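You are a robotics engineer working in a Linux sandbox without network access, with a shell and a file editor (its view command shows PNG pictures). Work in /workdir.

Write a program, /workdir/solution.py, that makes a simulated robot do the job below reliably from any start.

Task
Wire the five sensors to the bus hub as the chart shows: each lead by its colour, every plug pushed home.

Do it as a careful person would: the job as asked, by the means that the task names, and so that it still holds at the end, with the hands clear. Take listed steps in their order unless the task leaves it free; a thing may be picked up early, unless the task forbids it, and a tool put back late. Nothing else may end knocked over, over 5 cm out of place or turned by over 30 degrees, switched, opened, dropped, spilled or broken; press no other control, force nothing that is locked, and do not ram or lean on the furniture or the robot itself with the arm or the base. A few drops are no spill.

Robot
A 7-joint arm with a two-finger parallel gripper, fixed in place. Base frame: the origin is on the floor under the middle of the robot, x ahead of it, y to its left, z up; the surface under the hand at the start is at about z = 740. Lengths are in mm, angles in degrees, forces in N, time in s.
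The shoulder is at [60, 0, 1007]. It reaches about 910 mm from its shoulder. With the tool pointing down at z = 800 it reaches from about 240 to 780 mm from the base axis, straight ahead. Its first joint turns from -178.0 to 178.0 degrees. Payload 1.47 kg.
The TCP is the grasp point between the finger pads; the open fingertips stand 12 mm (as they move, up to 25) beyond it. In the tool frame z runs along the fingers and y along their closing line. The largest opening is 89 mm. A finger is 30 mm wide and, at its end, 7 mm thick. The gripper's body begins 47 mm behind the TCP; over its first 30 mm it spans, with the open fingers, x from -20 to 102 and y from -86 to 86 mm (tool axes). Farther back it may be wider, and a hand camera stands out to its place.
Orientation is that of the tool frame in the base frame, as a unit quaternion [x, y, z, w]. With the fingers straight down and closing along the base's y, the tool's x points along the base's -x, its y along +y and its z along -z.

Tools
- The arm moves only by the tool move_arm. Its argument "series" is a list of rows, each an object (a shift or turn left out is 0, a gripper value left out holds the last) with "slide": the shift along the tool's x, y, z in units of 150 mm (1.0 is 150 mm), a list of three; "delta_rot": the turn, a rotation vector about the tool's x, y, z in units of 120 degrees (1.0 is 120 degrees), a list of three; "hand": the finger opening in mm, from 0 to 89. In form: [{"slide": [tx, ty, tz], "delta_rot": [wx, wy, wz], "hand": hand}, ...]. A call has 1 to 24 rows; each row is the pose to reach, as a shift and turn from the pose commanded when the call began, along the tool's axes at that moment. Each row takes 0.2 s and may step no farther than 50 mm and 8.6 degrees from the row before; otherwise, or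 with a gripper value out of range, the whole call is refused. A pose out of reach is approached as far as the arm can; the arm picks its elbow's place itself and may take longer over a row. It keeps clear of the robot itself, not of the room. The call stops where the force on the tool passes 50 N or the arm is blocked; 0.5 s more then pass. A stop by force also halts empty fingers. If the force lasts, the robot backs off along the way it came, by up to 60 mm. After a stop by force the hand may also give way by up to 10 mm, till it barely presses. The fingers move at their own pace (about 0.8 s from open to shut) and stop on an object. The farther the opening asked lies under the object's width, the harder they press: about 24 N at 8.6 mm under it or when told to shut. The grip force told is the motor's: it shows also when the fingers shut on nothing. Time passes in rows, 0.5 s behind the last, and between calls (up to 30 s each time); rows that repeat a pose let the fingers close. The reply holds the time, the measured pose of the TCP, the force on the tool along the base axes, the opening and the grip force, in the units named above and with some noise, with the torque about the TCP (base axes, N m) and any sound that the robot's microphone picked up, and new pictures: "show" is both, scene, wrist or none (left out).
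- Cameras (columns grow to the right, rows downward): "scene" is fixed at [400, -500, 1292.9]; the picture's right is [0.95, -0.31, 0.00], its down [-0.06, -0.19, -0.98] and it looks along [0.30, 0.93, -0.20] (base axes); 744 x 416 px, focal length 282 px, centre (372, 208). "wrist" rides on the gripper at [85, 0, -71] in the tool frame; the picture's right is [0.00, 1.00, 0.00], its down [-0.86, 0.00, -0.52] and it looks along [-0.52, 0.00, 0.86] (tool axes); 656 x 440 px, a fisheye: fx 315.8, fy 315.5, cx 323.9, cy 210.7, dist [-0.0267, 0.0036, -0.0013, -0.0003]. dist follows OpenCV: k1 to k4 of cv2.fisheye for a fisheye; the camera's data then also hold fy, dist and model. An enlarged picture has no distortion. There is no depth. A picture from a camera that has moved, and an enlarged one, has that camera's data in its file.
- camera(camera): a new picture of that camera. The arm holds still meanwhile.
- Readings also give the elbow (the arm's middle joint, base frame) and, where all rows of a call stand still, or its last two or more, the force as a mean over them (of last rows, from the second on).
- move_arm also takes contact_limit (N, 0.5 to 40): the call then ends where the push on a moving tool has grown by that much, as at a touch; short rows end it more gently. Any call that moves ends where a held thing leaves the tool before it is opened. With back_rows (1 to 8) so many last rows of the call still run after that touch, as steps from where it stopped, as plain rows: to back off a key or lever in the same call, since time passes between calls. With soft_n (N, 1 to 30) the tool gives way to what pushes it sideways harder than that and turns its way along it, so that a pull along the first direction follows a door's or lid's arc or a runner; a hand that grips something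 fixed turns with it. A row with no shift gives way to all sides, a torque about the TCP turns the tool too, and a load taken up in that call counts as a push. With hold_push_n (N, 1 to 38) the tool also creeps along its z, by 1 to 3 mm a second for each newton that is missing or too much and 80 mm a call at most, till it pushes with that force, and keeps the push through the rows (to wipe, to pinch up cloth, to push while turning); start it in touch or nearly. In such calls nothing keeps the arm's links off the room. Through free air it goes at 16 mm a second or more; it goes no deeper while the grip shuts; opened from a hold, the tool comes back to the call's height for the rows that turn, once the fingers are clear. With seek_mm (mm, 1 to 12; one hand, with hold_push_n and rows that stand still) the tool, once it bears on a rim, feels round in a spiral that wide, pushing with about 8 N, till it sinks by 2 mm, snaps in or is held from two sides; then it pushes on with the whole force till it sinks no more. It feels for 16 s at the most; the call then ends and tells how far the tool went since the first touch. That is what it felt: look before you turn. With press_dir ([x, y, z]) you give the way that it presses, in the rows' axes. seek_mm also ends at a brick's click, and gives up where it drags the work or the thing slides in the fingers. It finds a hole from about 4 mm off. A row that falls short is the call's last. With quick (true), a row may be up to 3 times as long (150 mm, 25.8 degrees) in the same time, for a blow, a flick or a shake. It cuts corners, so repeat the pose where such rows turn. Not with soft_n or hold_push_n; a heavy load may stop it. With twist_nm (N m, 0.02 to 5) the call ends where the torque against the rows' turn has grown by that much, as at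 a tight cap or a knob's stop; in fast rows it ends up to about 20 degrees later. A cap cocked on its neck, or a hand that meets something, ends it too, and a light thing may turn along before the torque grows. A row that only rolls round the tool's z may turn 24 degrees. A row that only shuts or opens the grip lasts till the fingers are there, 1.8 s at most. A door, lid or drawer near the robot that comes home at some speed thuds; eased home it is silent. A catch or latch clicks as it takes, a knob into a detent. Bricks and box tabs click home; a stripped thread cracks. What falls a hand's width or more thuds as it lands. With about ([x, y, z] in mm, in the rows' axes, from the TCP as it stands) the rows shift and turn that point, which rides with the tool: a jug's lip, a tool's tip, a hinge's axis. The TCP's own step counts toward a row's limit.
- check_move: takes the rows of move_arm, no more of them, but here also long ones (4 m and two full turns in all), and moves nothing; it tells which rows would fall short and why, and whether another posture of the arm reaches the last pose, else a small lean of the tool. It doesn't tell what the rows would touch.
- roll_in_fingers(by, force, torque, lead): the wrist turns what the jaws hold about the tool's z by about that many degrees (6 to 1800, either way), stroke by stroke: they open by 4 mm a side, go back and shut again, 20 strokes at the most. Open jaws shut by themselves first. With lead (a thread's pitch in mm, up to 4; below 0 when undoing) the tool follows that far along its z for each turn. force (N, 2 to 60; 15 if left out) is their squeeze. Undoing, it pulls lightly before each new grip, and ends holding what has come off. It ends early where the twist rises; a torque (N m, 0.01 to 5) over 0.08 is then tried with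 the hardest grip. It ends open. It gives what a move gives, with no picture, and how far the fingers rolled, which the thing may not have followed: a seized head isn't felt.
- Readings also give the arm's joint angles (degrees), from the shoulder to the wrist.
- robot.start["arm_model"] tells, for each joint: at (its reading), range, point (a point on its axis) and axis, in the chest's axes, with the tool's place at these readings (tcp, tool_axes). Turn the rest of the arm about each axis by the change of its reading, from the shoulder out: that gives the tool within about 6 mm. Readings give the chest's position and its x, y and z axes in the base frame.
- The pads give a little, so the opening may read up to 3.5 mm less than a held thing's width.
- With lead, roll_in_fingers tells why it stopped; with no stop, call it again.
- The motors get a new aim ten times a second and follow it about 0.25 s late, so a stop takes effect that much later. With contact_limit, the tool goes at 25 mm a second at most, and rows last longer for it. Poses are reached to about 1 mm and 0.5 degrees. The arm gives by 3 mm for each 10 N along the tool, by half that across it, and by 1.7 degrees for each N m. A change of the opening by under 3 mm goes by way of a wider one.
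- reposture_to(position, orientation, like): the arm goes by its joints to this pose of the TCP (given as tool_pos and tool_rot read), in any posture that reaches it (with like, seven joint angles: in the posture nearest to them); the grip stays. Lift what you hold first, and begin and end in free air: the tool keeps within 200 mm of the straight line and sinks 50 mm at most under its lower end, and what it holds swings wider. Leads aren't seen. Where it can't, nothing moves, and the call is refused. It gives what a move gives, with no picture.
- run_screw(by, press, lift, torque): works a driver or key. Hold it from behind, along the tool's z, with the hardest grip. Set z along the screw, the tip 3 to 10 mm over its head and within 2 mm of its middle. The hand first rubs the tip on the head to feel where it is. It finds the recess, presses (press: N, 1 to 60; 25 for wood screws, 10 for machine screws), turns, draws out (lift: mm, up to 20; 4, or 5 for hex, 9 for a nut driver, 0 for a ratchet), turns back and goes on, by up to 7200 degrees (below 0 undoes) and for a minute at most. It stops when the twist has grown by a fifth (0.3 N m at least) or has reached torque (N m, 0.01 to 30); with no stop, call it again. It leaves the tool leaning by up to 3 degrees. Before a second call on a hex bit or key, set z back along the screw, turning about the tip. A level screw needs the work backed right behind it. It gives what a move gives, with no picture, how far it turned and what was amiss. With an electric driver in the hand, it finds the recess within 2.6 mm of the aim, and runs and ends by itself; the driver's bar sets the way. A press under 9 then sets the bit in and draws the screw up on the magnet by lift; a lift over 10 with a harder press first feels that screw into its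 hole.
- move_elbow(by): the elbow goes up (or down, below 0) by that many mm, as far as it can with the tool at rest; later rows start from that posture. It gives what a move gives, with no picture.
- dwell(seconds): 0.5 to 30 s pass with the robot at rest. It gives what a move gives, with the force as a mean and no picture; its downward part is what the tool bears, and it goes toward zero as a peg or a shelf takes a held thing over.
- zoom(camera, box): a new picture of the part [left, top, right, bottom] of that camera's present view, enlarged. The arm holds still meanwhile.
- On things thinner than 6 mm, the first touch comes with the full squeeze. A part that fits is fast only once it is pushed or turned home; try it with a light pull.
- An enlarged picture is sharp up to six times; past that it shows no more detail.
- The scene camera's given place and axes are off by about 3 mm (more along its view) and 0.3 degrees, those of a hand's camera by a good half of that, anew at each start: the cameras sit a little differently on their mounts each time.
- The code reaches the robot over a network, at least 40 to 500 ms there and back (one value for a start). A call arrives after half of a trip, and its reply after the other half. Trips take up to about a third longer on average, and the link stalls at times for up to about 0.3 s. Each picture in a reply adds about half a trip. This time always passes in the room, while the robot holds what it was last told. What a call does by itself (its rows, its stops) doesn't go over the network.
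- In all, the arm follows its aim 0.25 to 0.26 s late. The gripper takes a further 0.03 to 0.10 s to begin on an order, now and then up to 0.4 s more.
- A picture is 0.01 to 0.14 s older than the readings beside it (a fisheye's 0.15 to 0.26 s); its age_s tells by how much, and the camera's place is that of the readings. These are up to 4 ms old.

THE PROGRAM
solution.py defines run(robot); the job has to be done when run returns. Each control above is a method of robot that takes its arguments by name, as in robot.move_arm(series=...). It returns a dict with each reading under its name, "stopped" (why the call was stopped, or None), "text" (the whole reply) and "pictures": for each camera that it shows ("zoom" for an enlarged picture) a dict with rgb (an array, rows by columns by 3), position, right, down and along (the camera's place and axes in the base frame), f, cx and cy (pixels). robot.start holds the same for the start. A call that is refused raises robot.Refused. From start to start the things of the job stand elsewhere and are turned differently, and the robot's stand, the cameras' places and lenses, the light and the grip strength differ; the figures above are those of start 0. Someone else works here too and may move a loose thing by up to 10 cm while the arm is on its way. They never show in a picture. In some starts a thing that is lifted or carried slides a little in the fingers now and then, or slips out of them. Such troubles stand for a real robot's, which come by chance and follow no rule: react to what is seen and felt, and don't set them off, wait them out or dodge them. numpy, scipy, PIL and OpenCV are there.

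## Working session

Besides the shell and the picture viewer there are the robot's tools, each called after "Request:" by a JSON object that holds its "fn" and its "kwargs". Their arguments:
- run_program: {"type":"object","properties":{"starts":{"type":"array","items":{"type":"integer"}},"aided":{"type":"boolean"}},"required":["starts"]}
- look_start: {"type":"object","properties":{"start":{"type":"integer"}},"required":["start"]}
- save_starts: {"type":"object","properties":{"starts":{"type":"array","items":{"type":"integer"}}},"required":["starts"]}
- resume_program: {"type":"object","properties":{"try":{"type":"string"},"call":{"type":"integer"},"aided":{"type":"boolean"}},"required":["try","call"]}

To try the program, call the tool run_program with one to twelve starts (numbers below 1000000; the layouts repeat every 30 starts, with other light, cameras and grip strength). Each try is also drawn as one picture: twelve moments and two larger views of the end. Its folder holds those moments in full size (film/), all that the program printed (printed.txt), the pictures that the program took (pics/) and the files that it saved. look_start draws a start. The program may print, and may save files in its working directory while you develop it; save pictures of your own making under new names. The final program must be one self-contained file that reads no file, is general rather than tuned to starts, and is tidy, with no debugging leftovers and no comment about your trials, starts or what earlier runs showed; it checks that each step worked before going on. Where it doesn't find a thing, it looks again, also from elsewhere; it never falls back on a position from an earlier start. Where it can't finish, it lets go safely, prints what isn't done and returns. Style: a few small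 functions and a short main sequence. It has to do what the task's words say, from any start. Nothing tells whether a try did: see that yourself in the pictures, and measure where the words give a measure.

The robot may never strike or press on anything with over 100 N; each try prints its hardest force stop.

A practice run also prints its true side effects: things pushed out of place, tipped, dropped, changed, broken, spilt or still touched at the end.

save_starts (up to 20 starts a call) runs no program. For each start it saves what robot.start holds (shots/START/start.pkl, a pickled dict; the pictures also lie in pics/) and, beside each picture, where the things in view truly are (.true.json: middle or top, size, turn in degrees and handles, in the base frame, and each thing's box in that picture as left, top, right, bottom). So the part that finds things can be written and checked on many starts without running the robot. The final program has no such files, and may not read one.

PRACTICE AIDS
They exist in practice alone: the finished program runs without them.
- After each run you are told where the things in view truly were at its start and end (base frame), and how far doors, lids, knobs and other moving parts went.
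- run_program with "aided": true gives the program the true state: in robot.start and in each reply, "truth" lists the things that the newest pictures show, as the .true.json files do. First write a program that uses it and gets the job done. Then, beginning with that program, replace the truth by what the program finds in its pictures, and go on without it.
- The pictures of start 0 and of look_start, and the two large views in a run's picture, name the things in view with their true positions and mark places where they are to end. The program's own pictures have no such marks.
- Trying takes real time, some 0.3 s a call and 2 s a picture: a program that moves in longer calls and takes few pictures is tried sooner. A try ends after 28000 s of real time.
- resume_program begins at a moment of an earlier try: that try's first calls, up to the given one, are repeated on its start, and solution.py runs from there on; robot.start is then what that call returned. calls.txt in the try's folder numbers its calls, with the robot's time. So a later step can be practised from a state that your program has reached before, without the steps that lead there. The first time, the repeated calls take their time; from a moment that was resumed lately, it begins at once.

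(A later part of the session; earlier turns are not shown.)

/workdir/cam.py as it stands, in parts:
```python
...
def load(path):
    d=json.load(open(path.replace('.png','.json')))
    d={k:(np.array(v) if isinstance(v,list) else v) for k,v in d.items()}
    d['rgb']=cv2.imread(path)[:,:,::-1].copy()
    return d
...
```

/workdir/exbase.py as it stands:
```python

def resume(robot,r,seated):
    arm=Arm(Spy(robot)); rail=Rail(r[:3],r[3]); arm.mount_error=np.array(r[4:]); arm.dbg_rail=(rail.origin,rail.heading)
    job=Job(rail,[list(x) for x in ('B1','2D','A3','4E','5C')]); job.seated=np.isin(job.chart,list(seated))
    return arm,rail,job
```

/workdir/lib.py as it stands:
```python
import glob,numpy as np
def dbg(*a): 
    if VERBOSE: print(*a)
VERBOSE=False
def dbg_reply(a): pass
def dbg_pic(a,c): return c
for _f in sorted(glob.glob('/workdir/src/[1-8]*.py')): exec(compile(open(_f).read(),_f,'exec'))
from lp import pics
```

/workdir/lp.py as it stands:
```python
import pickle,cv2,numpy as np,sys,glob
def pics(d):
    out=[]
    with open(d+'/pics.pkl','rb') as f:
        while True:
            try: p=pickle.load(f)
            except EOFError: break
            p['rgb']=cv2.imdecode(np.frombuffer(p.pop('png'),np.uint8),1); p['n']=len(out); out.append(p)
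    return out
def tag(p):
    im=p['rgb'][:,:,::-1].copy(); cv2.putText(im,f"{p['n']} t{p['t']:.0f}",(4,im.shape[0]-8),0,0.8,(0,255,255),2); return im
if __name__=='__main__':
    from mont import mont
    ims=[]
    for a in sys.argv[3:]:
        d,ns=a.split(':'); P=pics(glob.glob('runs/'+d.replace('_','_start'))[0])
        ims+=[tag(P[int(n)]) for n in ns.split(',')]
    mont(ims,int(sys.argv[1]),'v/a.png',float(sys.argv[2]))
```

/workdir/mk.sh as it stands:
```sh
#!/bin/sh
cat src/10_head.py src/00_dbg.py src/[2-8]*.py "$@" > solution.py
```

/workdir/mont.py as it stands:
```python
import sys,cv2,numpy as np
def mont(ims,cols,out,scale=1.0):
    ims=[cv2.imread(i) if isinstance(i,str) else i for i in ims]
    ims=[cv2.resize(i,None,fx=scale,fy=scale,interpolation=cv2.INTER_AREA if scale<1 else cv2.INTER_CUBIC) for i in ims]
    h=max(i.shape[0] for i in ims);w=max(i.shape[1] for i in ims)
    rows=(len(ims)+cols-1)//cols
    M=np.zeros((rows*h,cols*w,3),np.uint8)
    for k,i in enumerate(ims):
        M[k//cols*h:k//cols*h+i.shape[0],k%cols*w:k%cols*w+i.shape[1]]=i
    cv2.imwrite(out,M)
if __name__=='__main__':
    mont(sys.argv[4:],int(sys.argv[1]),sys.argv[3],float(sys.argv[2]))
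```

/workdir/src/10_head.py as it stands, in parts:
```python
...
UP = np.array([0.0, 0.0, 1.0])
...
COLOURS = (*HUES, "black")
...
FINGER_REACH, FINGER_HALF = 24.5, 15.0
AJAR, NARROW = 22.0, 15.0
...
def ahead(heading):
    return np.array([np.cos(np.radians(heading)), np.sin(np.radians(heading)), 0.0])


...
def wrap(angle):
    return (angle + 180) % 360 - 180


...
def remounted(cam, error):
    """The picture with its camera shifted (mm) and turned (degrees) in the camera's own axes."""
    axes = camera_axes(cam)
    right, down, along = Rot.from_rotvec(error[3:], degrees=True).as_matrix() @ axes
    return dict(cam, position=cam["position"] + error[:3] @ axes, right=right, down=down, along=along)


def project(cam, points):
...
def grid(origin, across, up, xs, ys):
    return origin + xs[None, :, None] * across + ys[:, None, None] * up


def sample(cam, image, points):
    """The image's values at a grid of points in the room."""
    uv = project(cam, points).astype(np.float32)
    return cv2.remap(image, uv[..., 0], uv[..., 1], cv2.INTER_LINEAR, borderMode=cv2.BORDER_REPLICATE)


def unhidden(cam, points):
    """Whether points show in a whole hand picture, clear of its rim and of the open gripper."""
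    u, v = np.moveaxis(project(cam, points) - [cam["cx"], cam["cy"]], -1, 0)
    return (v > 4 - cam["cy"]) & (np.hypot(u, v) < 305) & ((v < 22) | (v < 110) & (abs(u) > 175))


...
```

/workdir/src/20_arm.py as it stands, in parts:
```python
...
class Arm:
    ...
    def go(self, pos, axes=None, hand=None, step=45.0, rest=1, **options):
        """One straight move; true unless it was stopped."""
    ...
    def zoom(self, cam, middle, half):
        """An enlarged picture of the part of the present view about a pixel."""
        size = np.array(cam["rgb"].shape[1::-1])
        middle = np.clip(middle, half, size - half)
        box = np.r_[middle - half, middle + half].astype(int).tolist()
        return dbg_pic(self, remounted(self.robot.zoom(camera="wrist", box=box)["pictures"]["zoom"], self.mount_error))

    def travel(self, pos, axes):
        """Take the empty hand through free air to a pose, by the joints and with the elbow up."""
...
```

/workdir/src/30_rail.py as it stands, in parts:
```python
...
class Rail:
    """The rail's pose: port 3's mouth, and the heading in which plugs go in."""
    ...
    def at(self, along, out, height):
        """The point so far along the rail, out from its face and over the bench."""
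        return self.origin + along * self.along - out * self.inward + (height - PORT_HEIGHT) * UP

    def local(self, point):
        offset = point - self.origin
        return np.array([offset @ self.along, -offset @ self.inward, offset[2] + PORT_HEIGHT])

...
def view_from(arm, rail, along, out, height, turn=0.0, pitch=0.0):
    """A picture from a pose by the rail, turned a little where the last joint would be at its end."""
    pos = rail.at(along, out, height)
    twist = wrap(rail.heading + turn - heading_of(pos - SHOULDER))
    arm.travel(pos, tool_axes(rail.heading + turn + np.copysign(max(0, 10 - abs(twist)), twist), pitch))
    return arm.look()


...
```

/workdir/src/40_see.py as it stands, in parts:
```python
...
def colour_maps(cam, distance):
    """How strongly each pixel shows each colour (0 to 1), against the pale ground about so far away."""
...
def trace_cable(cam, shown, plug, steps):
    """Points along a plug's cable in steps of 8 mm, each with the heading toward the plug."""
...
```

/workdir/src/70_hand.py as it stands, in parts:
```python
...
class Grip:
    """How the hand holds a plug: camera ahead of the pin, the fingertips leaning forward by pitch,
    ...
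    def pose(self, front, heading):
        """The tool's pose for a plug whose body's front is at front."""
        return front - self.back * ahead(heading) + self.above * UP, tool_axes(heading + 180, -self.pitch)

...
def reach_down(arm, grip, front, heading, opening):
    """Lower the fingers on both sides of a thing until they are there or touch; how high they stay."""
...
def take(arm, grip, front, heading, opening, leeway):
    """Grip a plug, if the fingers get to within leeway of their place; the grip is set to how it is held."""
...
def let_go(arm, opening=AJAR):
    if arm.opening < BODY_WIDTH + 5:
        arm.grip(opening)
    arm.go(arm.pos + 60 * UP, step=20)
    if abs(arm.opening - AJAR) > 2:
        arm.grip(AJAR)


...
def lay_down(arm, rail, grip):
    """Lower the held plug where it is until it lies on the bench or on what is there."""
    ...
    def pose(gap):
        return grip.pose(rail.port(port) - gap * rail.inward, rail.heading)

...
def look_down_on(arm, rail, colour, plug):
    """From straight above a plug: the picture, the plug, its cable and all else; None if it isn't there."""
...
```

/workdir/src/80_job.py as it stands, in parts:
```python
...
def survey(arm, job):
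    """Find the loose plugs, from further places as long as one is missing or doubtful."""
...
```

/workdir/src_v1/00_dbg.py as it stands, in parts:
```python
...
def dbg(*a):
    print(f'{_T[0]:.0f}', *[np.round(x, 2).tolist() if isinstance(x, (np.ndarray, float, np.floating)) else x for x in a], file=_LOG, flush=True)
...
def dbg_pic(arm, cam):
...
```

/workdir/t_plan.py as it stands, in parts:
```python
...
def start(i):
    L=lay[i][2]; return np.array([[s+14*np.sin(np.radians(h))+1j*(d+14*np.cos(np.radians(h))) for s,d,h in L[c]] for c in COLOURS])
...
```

View /workdir/v/a.png

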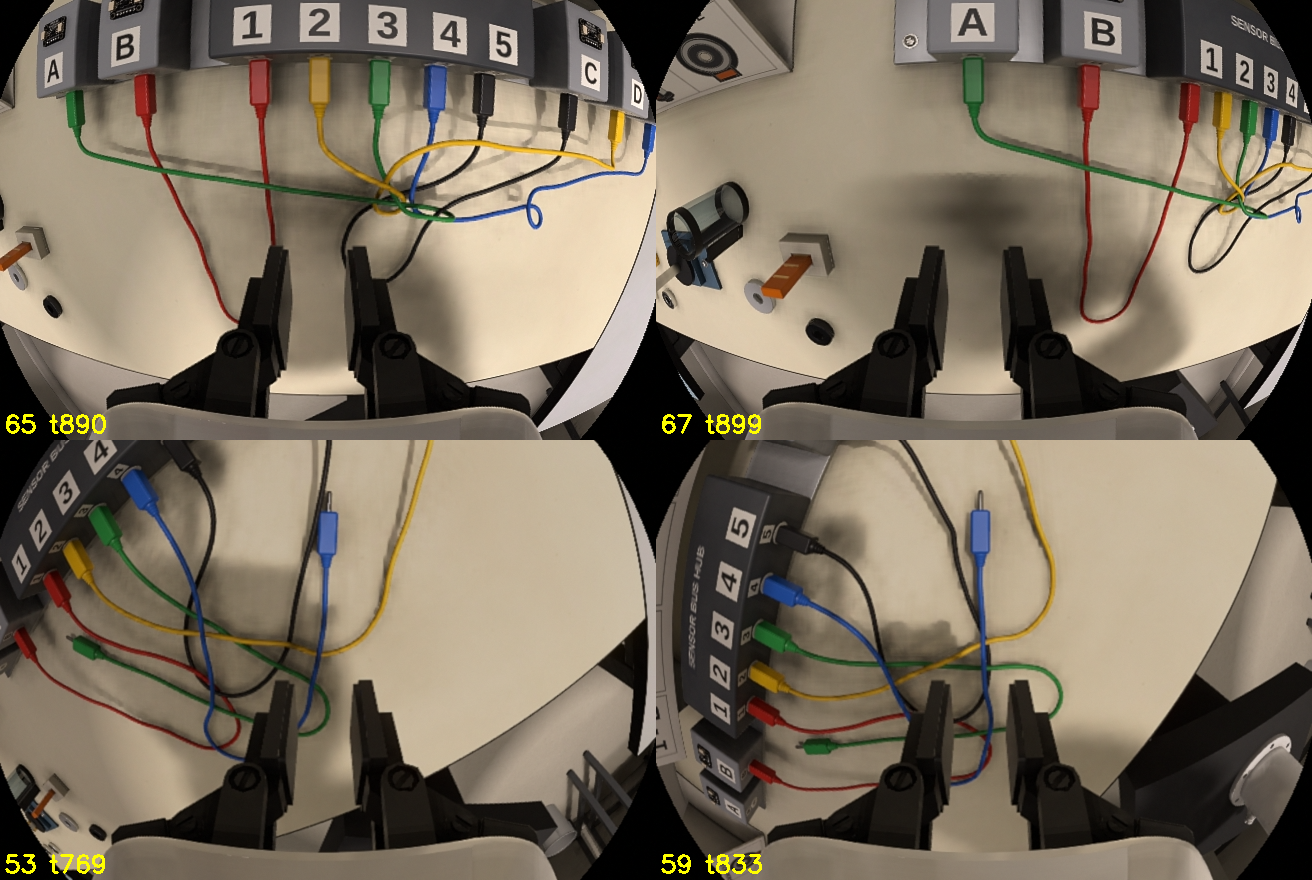

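View /workdir/v/b.png

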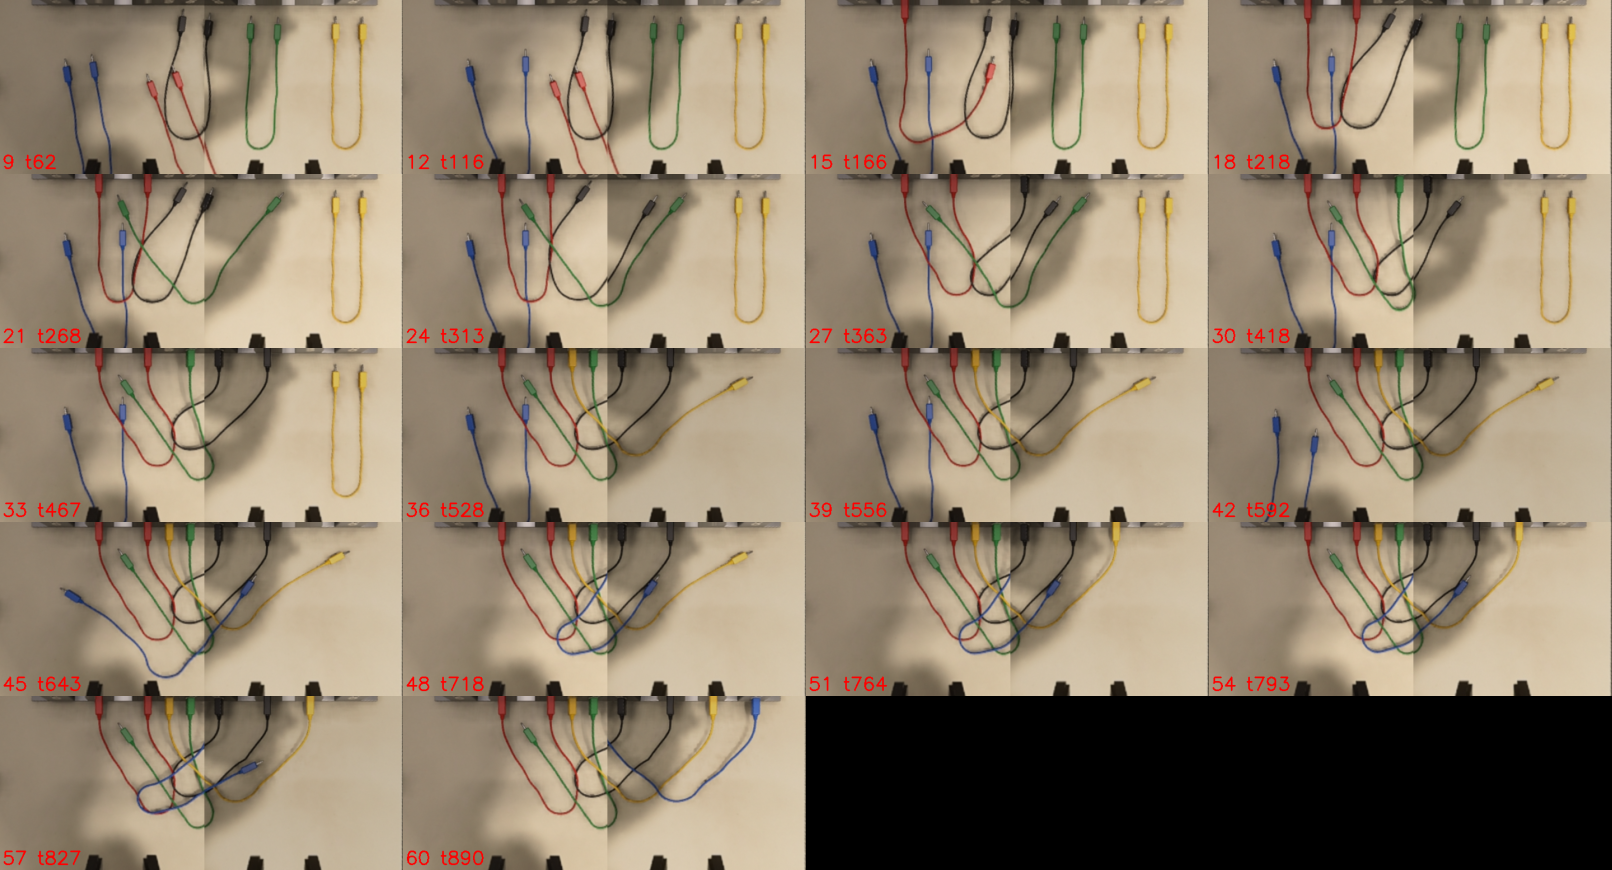

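```bash
cd /workdir && head -40 runs/014_start94/calls.txt | cut -c1-100; grep -n "SEEN" runs/014_start94/log.txt | head -1; cat > ex9.py <<'EOF'
def side(arm, p, half=(90,75)):
    cam = arm.robot.start['pictures']['scene'] if 'scene' in arm.robot.start.get('pictures',{}) else None
    global SC
    try: SC
    except NameError: SC = arm.robot.camera(camera='scene')['pictures']['scene']
    m = np.clip(project(SC, p), half, np.array([744,416])-half)
    dbg_pic(arm, arm.robot.zoom(camera='scene', box=np.r_[m-half, m+half].astype(int).tolist())['pictures']['zoom'])
def run(robot):
    arm,rail,job=resume(robot,[440.78,456.49,772.35,45.03,0.39,0.44,-0.44,-0.08,0.07,-0.18],'')
    survey(arm,job)
    # green by a plug
    cam, plug, cable, clutter = look_down_on(arm, rail, 'green', job.loose[2,0])
    grip = Grip(10,3,2); front = plug.middle + 14*ahead(plug.heading)
    print(take(arm, grip, front, plug.heading, AJAR, 5))
    s = rail.local(plug.middle)[0]+20
    for d,h in ((60,60),(130,200),(190,330),(190,470)):
        arm.go(*grip.pose(rail.at(s,d,h), rail.heading), step=20)
        side(arm, rail.at(s,150,230))
    arm.go(*grip.pose(rail.at(s,70,470), rail.heading), step=15); side(arm, rail.at(s,150,230))
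    for d,h in ((70,420),(150,330),(220,220),(150,120),(70,40)):
        arm.go(*grip.pose(rail.at(s if h>200 else s-40,d,h), rail.heading), step=15)
        side(arm, rail.at(s,150,230))
    lay_down(arm, rail, grip); let_go(arm)
    survey(arm,job)
    # yellow by the bend
    cam = view_from(arm, rail, 290, 200, 200, 180, -5)
    shown = colour_maps(cam, 270)['yellow']
    tr = trace_cable(cam, shown, job.loose[1,0], 40)
    for p,h in tr: dbg(rail.local(p)[:2], wrap(h-rail.heading))
    p,h = max(tr, key=lambda x: rail.local(x[0])[1])
    h = rail.heading - 90
    front = p + FINGER_HALF * ahead(h) + 2 * UP
    g = Grip(0,0,-1.5)
    reach_down(arm, g, front, h, NARROW); arm.go(arm.pos+0.7*UP); arm.grip(0); dbg('open', arm.opening)
    base = arm.pos - p
    s = rail.local(p)[0]
    for d,hh in ((250,70),(200,170),(110,240),(70,300)):
        arm.go(rail.at(s,d,hh)+base, step=20); side(arm, rail.at(s,150,150))
    s += 60
    for d,hh in ((60,300),(60,245),(100,215),(190,160),(260,80),(280,10)):
        arm.go(rail.at(s,d,hh)+base, step=15); side(arm, rail.at(s,150,150))
    let_go(arm, NARROW)
    survey(arm,job)
EOF
./mk.sh exbase.py ex9.py
```

```text
1 1.2 s dwell
2 1.6 s camera
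3 5.3 s reposture_to
4 6.7 s dwell
5 7.1 s camera
6 15.9 s reposture_to
7 17.3 s dwell
8 17.6 s camera
9 24.5 s reposture_to
10 25.9 s dwell
11 26.3 s camera
12 28.3 s reposture_to
13 29.7 s dwell
14 30.0 s camera
15 33.8 s reposture_to
16 35.1 s dwell
17 35.4 s camera
18 38.0 s reposture_to
19 39.3 s dwell
20 39.7 s camera
21 45.5 s reposture_to
22 46.9 s dwell
23 47.2 s camera
24 47.8 s zoom
25 50.9 s move_arm
26 55.0 s reposture_to
27 56.3 s dwell
28 56.7 s camera
29 60.7 s reposture_to
30 62.1 s dwell
31 62.5 s camera
32 78.1 s reposture_to
33 79.4 s dwell
34 79.8 s camera
35 82.7 s move_arm
36 84.0 s move_arm
37 86.4 s move_arm
38 87.6 s move_arm
39 89.8 s move_arm
40 91.6 s move_arm
37:62 SEEN 2 red(-59,149,21|0.96) red(-13,132,19|0.96) yel(269,47,-2|0.95) yel(317,47,-2|0.94) gre(117,45,-1|0.91) gre(165,47,-1|0.93) blu(-210,123,10|0.92) blu(-163,115,11|0.92) bla(-6,32,-9|0.96) bla(42,39,-7|0.96)
```

Request:
{"fn": "resume_program", "kwargs": {"try": "014_start94", "call": 25, "aided": true}}

```text
start 94: the program ran to its end; ended at 223 s after 105 calls; force stops 0; side effects: none; picture: runs/015_start94/film.png
truly, at the start (base frame, mm): red lead middle [267.0, 273.0, 742.0]; red plug middle [298.0, 399.0, 746.0], turned -25.0 degrees; red plug middle [342.0, 378.0, 746.0], turned -25.0 degrees; yellow lead middle [529.0, 132.0, 742.0]; yellow plug middle [604.0, 238.0, 746.0], turned -46.0 degrees; yellow plug middle [638.0, 204.0, 746.0], turned -46.0 degrees; green lead middle [420.0, 241.0, 742.0]; green plug middle [498.0, 345.0, 746.0], turned -47.0 degrees; green plug middle [530.0, 310.0, 746.0], turned -47.0 degrees; blue lead middle [156.0, 406.0, 742.0]; blue plug middle [211.0, 523.0, 746.0], turned -36.0 degrees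; blue plug middle [250.0, 495.0, 746.0], turned -36.0 degrees; black lead middle [337.0, 342.0, 743.0]; black plug middle [419.0, 441.0, 746.0], turned -52.0 degrees; black plug middle [449.0, 403.0, 746.0], turned -52.0 degrees; orange brush block middle [81.0, 612.0, 777.0], turned -45.0 degrees
truly, at the end (base frame, mm): red lead middle [267.0, 273.0, 742.0]; red plug middle [298.0, 399.0, 746.0], turned -25.0 degrees; red plug middle [342.0, 378.0, 746.0], turned -25.0 degrees; yellow lead middle [529.0, 132.0, 742.0]; yellow plug middle [604.0, 238.0, 746.0], turned -46.0 degrees; yellow plug middle [638.0, 204.0, 746.0], turned -46.0 degrees; green lead middle [334.0, 234.0, 744.0]; green plug middle [454.0, 333.0, 747.0], turned -56.0 degrees; green plug middle [442.0, 218.0, 746.0], turned -61.0 degrees; blue lead middle [156.0, 406.0, 742.0]; blue plug middle [211.0, 523.0, 746.0], turned -36.0 degrees; blue plug middle [250.0, 495.0, 746.0], turned -36.0 degrees; black lead middle [337.0, 342.0, 743.0]; black plug middle [419.0, 441.0, 746.0], turned -52.0 degrees; black plug middle [449.0, 403.0, 746.0], turned -52.0 degrees; yellow sensor frame middle [755.0, -210.0, 786.0], turned 45.0 degrees
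True
```

```bash
cd /workdir && grep -v "^      \." runs/015_start94/log.txt | cut -c1-150 | awk 'NR%1==0' | head -90 | tr '\n' '|' | cut -c1-3500; python lp.py 5 0.45 015_94:3,4,5,6,7,8,9,10,11,12
```

```text
55 pic 0 fisheye|60 pic 1 fisheye|60 SEEN 2 red(-59,149,20|0.98) red(-14,132,20|0.96) yel(269,46,-2|0.95) yel(317,47,-3|0.94) gre(117,45,-1|0.91) gre(165,48,-2|0.93) blu(-210,122,10|0.|66 pic 2 fisheye|75 down [-0.51, 0.34, 1.12]|77 shut 12.2|79 pic 3 zoom|82 pic 4 zoom|86 pic 5 zoom|88 pic 6 zoom|92 pic 7 zoom|94 pic 8 zoom|97 pic 9 zoom|101 pic 10 zoom|104 pic 11 zoom|108 pic 12 zoom|119 pic 13 fisheye|125 pic 14 fisheye|130 pic 15 fisheye|136 pic 16 fisheye|142 pic 17 fisheye|142 SEEN 5 red(-59,149,20|0.97) red(-14,131,21|0.98) yel(268,47,1|0.97) yel(316,47,-2|0.95) gre(93,84,-12|0.88) gre(166,176,-16|0.75) blu(-209,122,8|0|147 pic 18 fisheye|147 [268.5, 80.5] 0.97|147 [268.63, 88.5] 0.97|147 [268.35, 96.49] -1.13|147 [267.77, 104.47] -3.23|147 [267.32, 112.46] -3.23|147 [266.87, 120.44] -3.23|147 [266.42, 128.43] -3.23|147 [265.97, 136.42] -3.23|147 [265.52, 144.41] -3.23|147 [265.49, 152.41] -1.13|147 [266.17, 160.38] 3.07|147 [266.18, 168.38] 0.97|147 [265.48, 176.35] -3.23|147 [265.02, 184.33] -3.23|147 [264.57, 192.32] -3.23|147 [264.54, 200.32] -1.13|147 [265.22, 208.29] 3.07|147 [265.65, 216.28] 3.07|147 [265.66, 224.28] 0.97|147 [265.38, 232.28] -1.13|147 [266.47, 240.2] 5.17|147 [270.0, 247.38] 19.87|147 [275.23, 253.43] 34.57|147 [281.83, 257.95] 49.27|147 [287.9, 263.17] 49.27|147 [293.96, 268.39] 49.27|147 [300.02, 273.61] 49.27|147 [306.08, 278.83] 49.27|147 [312.14, 284.05] 49.27|147 [317.63, 289.88] 45.07|147 [323.29, 295.53] 45.07|147 [328.96, 301.18] 45.07|147 [334.62, 306.83] 45.07|147 [340.28, 312.48] 45.07|147 [345.95, 318.13] 45.07|147 [351.61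, 323.78] 45.07|147 [357.27, 329.43] 45.07|147 [362.94, 335.08] 45.07|147 [368.6, 340.73] 45.07|147 [374.27, 346.38] 45.07|161 down [0.13, 0.47, 2.15]|164 open 0.0|166 pic 19 zoom|168 pic 20 zoom|171 pic 21 zoom|174 pic 22 zoom|177 pic 23 zoom|179 pic 24 zoom|182 pic 25 zoom|185 pic 26 zoom|188 pic 27 zoom|191 pic 28 zoom|200 pic 29 fisheye|206 pic 30 fisheye|211 pic 31 fisheye|216 pic 32 fisheye|222 pic 33 fisheye|222 SEEN 5 red(-59,149,21|0.97) red(-15,132,22|0.97) yel(268,47,-0|0.97) yel(316,47,-2|0.94) gre(93,85,-13|0.88) gre(165,176,-15|0.77) blu(-209,122,8||
```

View /workdir/v/a.png

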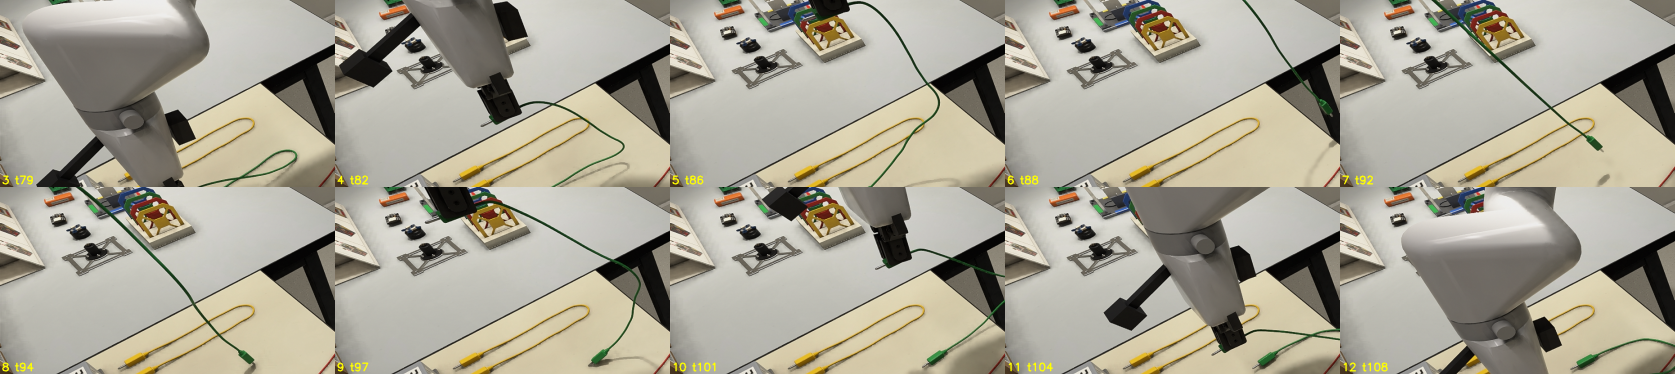

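```bash
cd /workdir && cat > ex9.py <<'EOF'
SC=[]
def side(arm, p, half=(110,90)):
    if not SC: SC.append(arm.robot.camera(camera='scene')['pictures']['scene'])
    m = np.clip(project(SC[0], p), half, np.array([744,416])-half)
    dbg_pic(arm, arm.robot.zoom(camera='scene', box=np.r_[m-half, m+half].astype(int).tolist())['pictures']['zoom'])
def apex(arm, rail, colour, s, d):
    cam = view_from(arm, rail, s, d+20, 180, 180, -10)
    shown = colour_maps(cam, 250)[colour]
    pts = grid(rail.at(s,d,2), rail.along, -rail.inward, np.arange(-40,41.), np.arange(-50,41.))
    m = (sample(cam, shown, pts)>0.4)&unhidden(cam,pts)
    j = np.flatnonzero(m.any(1)).max(); i = np.flatnonzero(m[j-3]).mean()
    p = pts[j-2,int(i)]; dbg('apex', rail.local(p)); return p
def run(robot):
    arm,rail,job=resume(robot,[440.78,456.49,772.35,45.03,0.39,0.44,-0.44,-0.08,0.07,-0.18],'')
    for colour, s, ds, leg in (('yellow',290,60,False),('green',141,90,True)):
        p = apex(arm, rail, colour, s, 260)
        h = rail.heading - 90
        if leg: p = rail.at(rail.local(p)[0]-23, rail.local(p)[1]-35, 2); h = rail.heading
        front = p + FINGER_HALF * ahead(h) + 2 * UP
        g = Grip(0,0,-1.5)
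        arm.travel(*g.pose(front+100*UP,h))
        reach_down(arm, g, front, h, NARROW); arm.go(arm.pos+0.7*UP); arm.grip(0); dbg('open', arm.opening)
        base = arm.pos - p
        s = rail.local(p)[0]
        for d,hh in ((250,70),(200,170),(120,230),(70,290)):
            arm.go(rail.at(s,d,hh)+base, step=15); side(arm, rail.at(s,150,100))
        s += ds
        for d,hh in ((70,290),(70,240),(110,210),(200,150),(260,80),(280,10)):
            arm.go(rail.at(s,d,hh)+base, step=10); side(arm, rail.at(s,150,100))
        let_go(arm, NARROW)
        for along in (-110,180): view_from(arm, rail, along, 150, 260, 180, -5)
EOF
./mk.sh exbase.py ex9.py
```

```text
(no output)
```

Request:
{"fn": "resume_program", "kwargs": {"try": "014_start94", "call": 25}}

```text
start 94: the program ran to its end; ended at 175 s after 80 calls; force stops 0; side effects: none; picture: runs/016_start94/film.png
truly, at the start (base frame, mm): red lead middle [267.0, 273.0, 742.0]; red plug middle [298.0, 399.0, 746.0], turned -25.0 degrees; red plug middle [342.0, 378.0, 746.0], turned -25.0 degrees; yellow lead middle [529.0, 132.0, 742.0]; yellow plug middle [604.0, 238.0, 746.0], turned -46.0 degrees; yellow plug middle [638.0, 204.0, 746.0], turned -46.0 degrees; green lead middle [420.0, 241.0, 742.0]; green plug middle [498.0, 345.0, 746.0], turned -47.0 degrees; green plug middle [530.0, 310.0, 746.0], turned -47.0 degrees; blue lead middle [156.0, 406.0, 742.0]; blue plug middle [211.0, 523.0, 746.0], turned -36.0 degrees; blue plug middle [250.0, 495.0, 746.0], turned -36.0 degrees; black lead middle [337.0, 342.0, 743.0]; black plug middle [419.0, 441.0, 746.0], turned -52.0 degrees; black plug middle [449.0, 403.0, 746.0], turned -52.0 degrees; orange brush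 block middle [81.0, 612.0, 777.0], turned -45.0 degrees
truly, at the end (base frame, mm): red lead middle [267.0, 273.0, 742.0]; red plug middle [298.0, 399.0, 746.0], turned -25.0 degrees; red plug middle [342.0, 378.0, 746.0], turned -25.0 degrees; yellow lead middle [543.0, 67.0, 742.0]; yellow plug middle [598.0, 188.0, 746.0], turned -54.0 degrees; yellow plug middle [663.0, 125.0, 746.0], turned -35.0 degrees; green lead middle [428.0, 163.0, 750.0]; green plug middle [523.0, 236.0, 746.0], turned -30.0 degrees; green plug middle [521.0, 259.0, 746.0], turned -73.0 degrees; blue lead middle [156.0, 406.0, 742.0]; blue plug middle [211.0, 523.0, 746.0], turned -36.0 degrees; blue plug middle [250.0, 495.0, 746.0], turned -36.0 degrees; black lead middle [337.0, 342.0, 743.0]; black plug middle [419.0, 441.0, 746.0], turned -52.0 degrees; black plug middle [449.0, 403.0, 746.0], turned -52.0 degrees
```

```bash
cd /workdir && grep -v "^      \." runs/016_start94/log.txt | grep -v pic| cut -c1-150 | tr '\n' '|' | cut -c1-1500; python lp.py 6 0.4 016_94:1,2,3,4,5,6,7,8,9,10,12,13,14,15,16,17,18,19,20,21,22,23,25
```

```text
53 apex [287.0, 257.0, 2.0]|66 down [0.11, 0.16, 3.95]|69 open 2.9|118 apex [131.0, 257.0, 2.0]|128 down [0.11, 0.2, 4.05]|130 open 2.9|
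```

View /workdir/v/a.png

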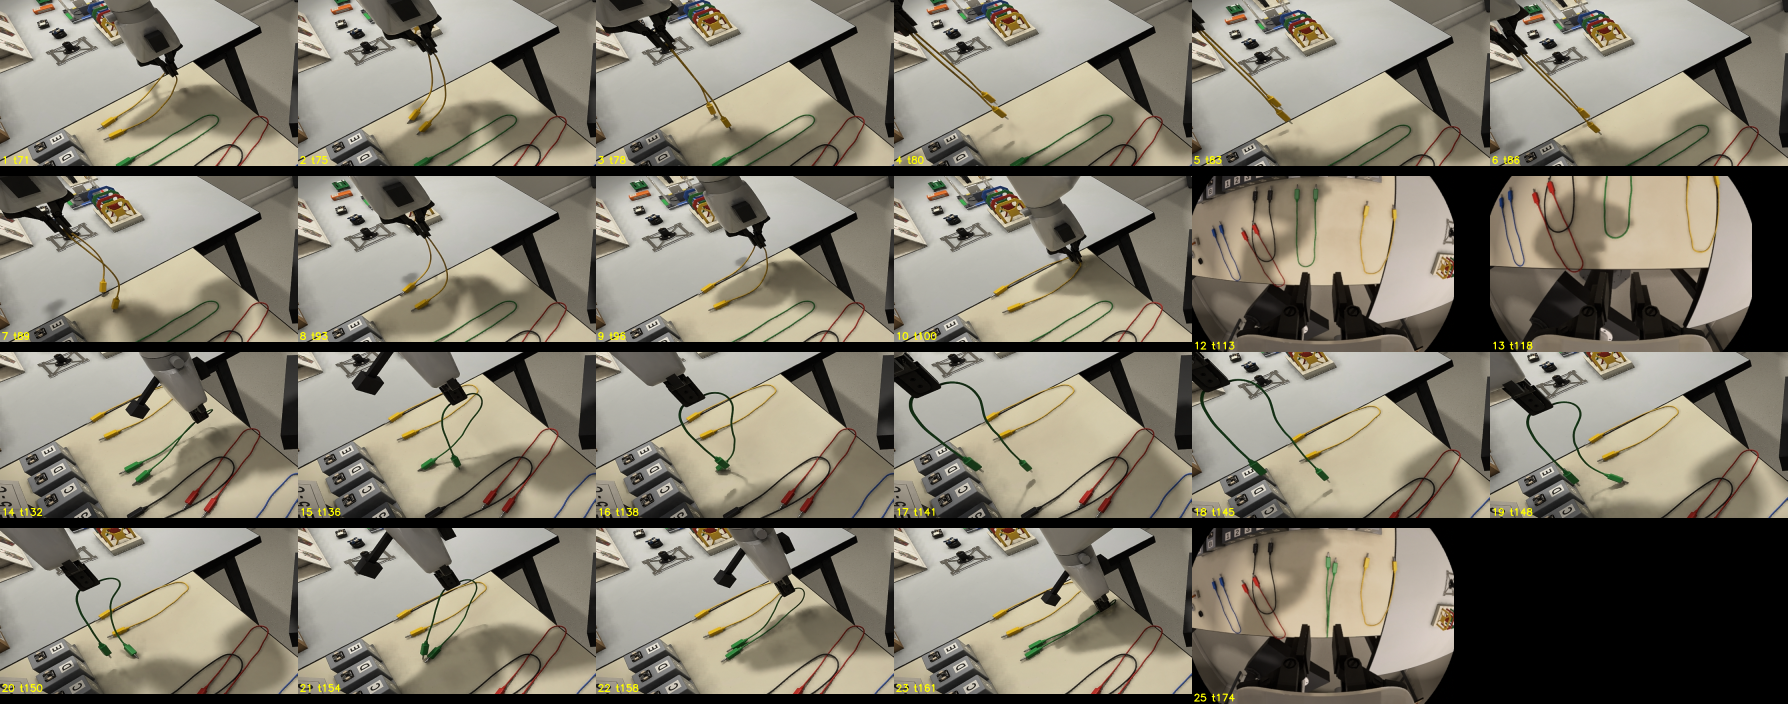

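```bash
cd /workdir && cat lay.py | head -40; ls shots | tr '\n' ' '; python - <<'EOF'
import pickle
L=pickle.load(open('lay.pkl','rb')); print(type(L), len(L)); k=list(L)[0] if isinstance(L,dict) else 0; print(L[k])
EOF
cat t_plan.py | head -30
```

```text
import json,pickle,numpy as np
for i in range(30):
    th={}
    for c in('scene','wrist'):
        for t in json.load(open(f'shots/{i}/pics/000_{c}.true.json'))['things']:
            th[(t['name'],tuple(t['centre']))]=t
    s=pickle.load(open(f'shots/{i}/start.pkl','rb'))
    print(i,s['tool_pos'],set(k[0] for k in th if 'plug' not in k[0] and 'lead' not in k[0]))
    print('   ',' '.join(f"{k[0][:3]}({k[1][0]:.0f},{k[1][1]:.0f},{k[1][2]:.0f},{t['yaw']:.0f},{t['tilt']})" for k,t in th.items() if 'plug' in k[0]))
0 1 10 11 12 13 14 15 16 17 18 19 2 20 21 22 23 24 25 26 27 28 29 3 4 5 6 7 8 9 <class 'dict'> 30
(array([371., 597., 772.]), 45, {'red': [(np.float64(-126.95936913564944), np.float64(62.76140157080127), 21.0), (np.float64(-82.41164192089695), np.float64(45.08373204113758), 21.0)], 'yellow': [(np.float64(241.4810127923686), np.float64(122.45638850663309), 27.0), (np.float64(284.61452644474804), np.float64(100.53607828985011), 27.0)], 'green': [(np.float64(191.6505301632414), np.float64(10.008909480899195), -6.0), (np.float64(239.73379128392665), np.float64(14.251550168018442), -6.0)], 'blue': [(np.float64(-232.0609249366263), np.float64(30.42539811244393), 25.0), (np.float64(-188.22030450306033), np.float64(10.626408239220597), 25.0)], 'black': [(np.float64(68.78803409379967), np.float64(26.340364444682255), 10.0), (np.float64(116.16418843329839), np.float64(17.147976289257173), 10.0)]})
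import lib,pickle,time,sys
from lib import *
lib.VERBOSE=True
lay=pickle.load(open('lay.pkl','rb'))
W={'red':'B1','yellow':'2D','green':'A3','blue':'4E','black':'5C'}
ports=np.array([[PORTS[p]+14j for p in W[c]] for c in COLOURS],complex)
def start(i):
    L=lay[i][2]; return np.array([[s+14*np.sin(np.radians(h))+1j*(d+14*np.cos(np.radians(h))) for s,d,h in L[c]] for c in COLOURS])
if __name__=='__main__':
  for i in eval(sys.argv[1]):
    t=time.time(); print(i,end=' '); plan_moves(start(i),np.zeros((5,2)),ports)
  print(time.time()-t)
```

```bash
cd /workdir && cat > t_bench.py <<'EOF'
from lib import *
import pickle
from mont import mont
lay=pickle.load(open('lay.pkl','rb')); ims=[]
for i in range(30):
    o,h,L=lay[i]; rail=Rail(o,h); s=pickle.load(open(f'shots/{i}/start.pkl','rb'))
    cam=s['pictures']['scene']; pts=grid(rail.at(0,0,2),rail.along,-rail.inward,np.arange(-520,520.,2),np.arange(-60,520.,2))
    cam={k:(np.array(v) if k in('position',) else v) for k,v in cam.items()}
    im=np.ascontiguousarray(sample(cam,cam['rgb'],pts)[:,:,::-1]); px=lambda s,d:(int((s+520)/2),int((d+60)/2))
    b=rail.local(np.zeros(3)); cv2.circle(im,px(b[0],b[1]),120,(0,0,255),1); cv2.circle(im,px(b[0],b[1]),390,(0,0,255),1)
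    out=[]
    for c in COLOURS:
        P=np.array(L[c]); hh=np.radians(P[0,2]); m=P[:,:2].mean(0)+228*np.array([np.sin(hh),np.cos(hh)])
        cv2.circle(im,px(*m),4,(255,0,255),1); out.append(f"{c[:3]}({P[:,0].mean():.0f},{P[:,1].mean():.0f})>({m[0]:.0f},{m[1]:.0f})r{np.hypot(*(m-b[:2])):.0f}")
    for sv in (-320,380): cv2.line(im,px(sv,0),px(sv,350),(255,0,0),1)
    cv2.line(im,px(-320,350),px(380,350),(255,0,0),1)
    cv2.putText(im,str(i),(4,280),0,1,(0,0,255),2); ims.append(im); print(i,o[:2].astype(int),h,b[:2].round(),*out)
mont(ims,5,'v/a.png',0.72)
EOF
python t_bench.py
```

```text
0 [371 597] 45 [160. 684.] red(-105,54)>(-23,267)r456 yel(263,111)>(367,315)r424 gre(216,12)>(192,239)r447 blu(-210,21)>(-114,227)r533 bla(92,22)>(132,246)r439
1 [371 597] 45 [160. 684.] red(-50,30)>(-113,249)r514 yel(303,34)>(192,233)r452 gre(174,62)>(130,286)r399 blu(-233,50)>(-186,273)r538 bla(48,73)>(24,300)r408
2 [406 561] 45 [110. 684.] red(-100,38)>(-25,253)r452 yel(263,131)>(348,342)r417 gre(131,43)>(13,239)r456 blu(-177,119)>(-213,344)r469 bla(26,20)>(-22,243)r460
3 [585 160] 0 [160. 585.] red(-90,46)>(-82,273)r395 yel(233,145)>(174,365)r220 gre(114,103)>(122,330)r257 blu(-211,73)>(-226,300)r480 bla(6,28)>(-26,253)r380
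4 [441 455] 45 [ 10. 634.] red(-41,127)>(37,341)r295 yel(293,32)>(289,260)r467 gre(142,32)>(134,260)r394 blu(-188,105)>(-153,330)r345 bla(19,22)>(-9,249)r386
5 [371 597] 45 [160. 684.] red(-62,104)>(27,314)r393 yel(219,175)>(262,399)r304 gre(147,54)>(88,274)r417 blu(-242,56)>(-214,282)r549 bla(17,37)>(-7,263)r453
6 [583 455] 45 [-90. 734.] red(-204,123)>(-297,331)r453 yel(108,70)>(96,298)r475 gre(-29,101)>(78,302)r464 blu(-349,101)>(-341,328)r477 bla(-114,96)>(-122,324)r412
7 [441 526] 45 [ 60. 684.] red(-93,60)>(0,268)r421 yel(256,62)>(224,288)r429 gre(53,169)>(37,397)r289 blu(-223,96)>(-145,310)r427 bla(-1,53)>(113,250)r437
8 [585  60] 0 [ 60. 585.] red(-99,21)>(-203,224)r446 yel(221,107)>(317,313)r374 gre(122,88)>(184,307)r305 blu(-207,36)>(-90,232)r384 bla(14,93)>(88,309)r277
9 [441 455] 45 [ 10. 634.] red(-62,63)>(-11,286)r350 yel(231,30)>(172,250)r417 gre(129,123)>(36,331)r305 blu(-235,40)>(-255,267)r453 bla(80,31)>(29,253)r382
10 [335 561] 45 [160. 634.] red(-73,20)>(-143,237)r500 yel(253,34)>(296,258)r400 gre(118,23)>(55,242)r406 blu(-169,119)>(-157,347)r428 bla(39,110)>(-50,320)r379
11 [335 561] 45 [160. 634.] red(-75,96)>(-115,320)r417 yel(301,59)>(261,283)r366 gre(132,79)>(108,306)r333 blu(-179,122)>(-58,315)r386 bla(15,17)>(35,244)r410
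12 [406 561] 45 [110. 684.] red(-61,33)>(-73,260)r462 yel(230,189)>(119,388)r296 gre(117,90)>(89,317)r369 blu(-148,83)>(-251,286)r538 bla(93,20)>(82,248)r437
13 [477 490] 45 [ 10. 684.] red(-66,126)>(12,340)r344 yel(163,134)>(156,362)r354 gre(174,71)>(154,298)r412 blu(-205,91)>(-142,310)r404 bla(-2,19)>(30,244)r441
14 [335 561] 45 [160. 634.] red(-56,116)>(-170,314)r460 yel(307,45)>(244,264)r380 gre(160,93)>(204,316)r321 blu(-135,33)>(-1,218)r447 bla(53,33)>(73,260)r384
15 [335 561] 45 [160. 634.] red(-88,35)>(-6,248)r421 yel(223,81)>(106,276)r362 gre(108,62)>(96,290)r351 blu(-206,115)>(-250,339)r505 bla(8,88)>(12,316)r351
16 [441 455] 45 [ 10. 634.] red(-110,9)>(-117,237)r417 yel(237,24)>(312,240)r497 gre(136,75)>(160,301)r366 blu(-201,54)>(-130,271)r389 bla(43,57)>(55,285)r353
17 [406 490] 45 [ 60. 634.] red(-97,38)>(-204,239)r476 yel(288,57)>(203,268)r393 gre(179,91)>(116,310)r329 blu(-248,34)>(-388,214)r614 bla(59,24)>(110,246)r392
18 [406 490] 45 [ 60. 634.] red(-70,113)>(-148,327)r371 yel(294,55)>(383,265)r491 gre(57,150)>(2,371)r270 blu(-226,60)>(-315,270)r523 bla(98,25)>(94,253)r383
19 [371 526] 45 [110. 634.] red(-76,37)>(-112,263)r433 yel(310,23)>(362,245)r464 gre(151,115)>(265,312)r358 blu(-226,27)>(-194,252)r488 bla(47,24)>(-20,242)r413
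20 [585 160] 0 [160. 585.] red(-59,19)>(-118,239)r443 yel(270,45)>(203,263)r325 gre(149,27)>(212,246)r343 blu(-147,105)>(-123,331)r380 bla(29,53)>(-11,278)r352
21 [441 526] 45 [ 60. 684.] red(-61,130)>(50,329)r356 yel(234,65)>(218,292)r423 gre(138,46)>(242,249)r472 blu(-213,87)>(-113,292)r429 bla(47,93)>(71,320)r365
22 [441 455] 45 [ 10. 634.] red(-70,71)>(-163,279)r395 yel(279,63)>(220,283)r409 gre(144,26)>(203,246)r434 blu(-213,19)>(-209,247)r445 bla(4,32)>(-89,240)r406
23 [335 561] 45 [160. 634.] red(-85,17)>(-192,218)r545 yel(252,120)>(138,317)r318 gre(102,136)>(145,360)r275 blu(-158,63)>(-262,266)r560 bla(53,40)>(-14,258)r415
24 [406 561] 45 [110. 684.] red(-46,128)>(-2,352)r351 yel(161,161)>(193,386)r309 gre(195,52)>(226,278)r423 blu(-221,92)>(-310,302)r568 bla(-24,28)>(100,219)r466
25 [406 561] 45 [110. 684.] red(-65,23)>(-124,244)r499 yel(258,139)>(184,355)r338 gre(123,63)>(103,290)r394 blu(-216,54)>(-235,281)r531 bla(27,86)>(35,314)r378
26 [371 526] 45 [110. 634.] red(-109,77)>(-50,297)r374 yel(208,124)>(235,351)r310 gre(149,37)>(169,264)r376 blu(-246,23)>(-324,237)r589 bla(-11,67)>(89,272)r363
27 [335 561] 45 [160. 634.] red(-93,83)>(-37,304)r385 yel(291,76)>(184,278)r358 gre(165,62)>(261,269)r380 blu(-188,117)>(-247,337)r504 bla(59,78)>(59,306)r344
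28 [585 160] 0 [160. 585.] red(-86,101)>(7,309)r316 yel(284,22)>(304,249)r366 gre(121,52)>(157,277)r308 blu(-171,156)>(-271,361)r486 bla(-30,32)>(-119,242)r442
29 [371 597] 45 [160. 684.] red(-82,32)>(-149,250)r533 yel(217,79)>(345,268)r456 gre(123,89)>(123,317)r369 blu(-195,21)>(-61,206)r527 bla(-11,106)>(9,333)r383
```

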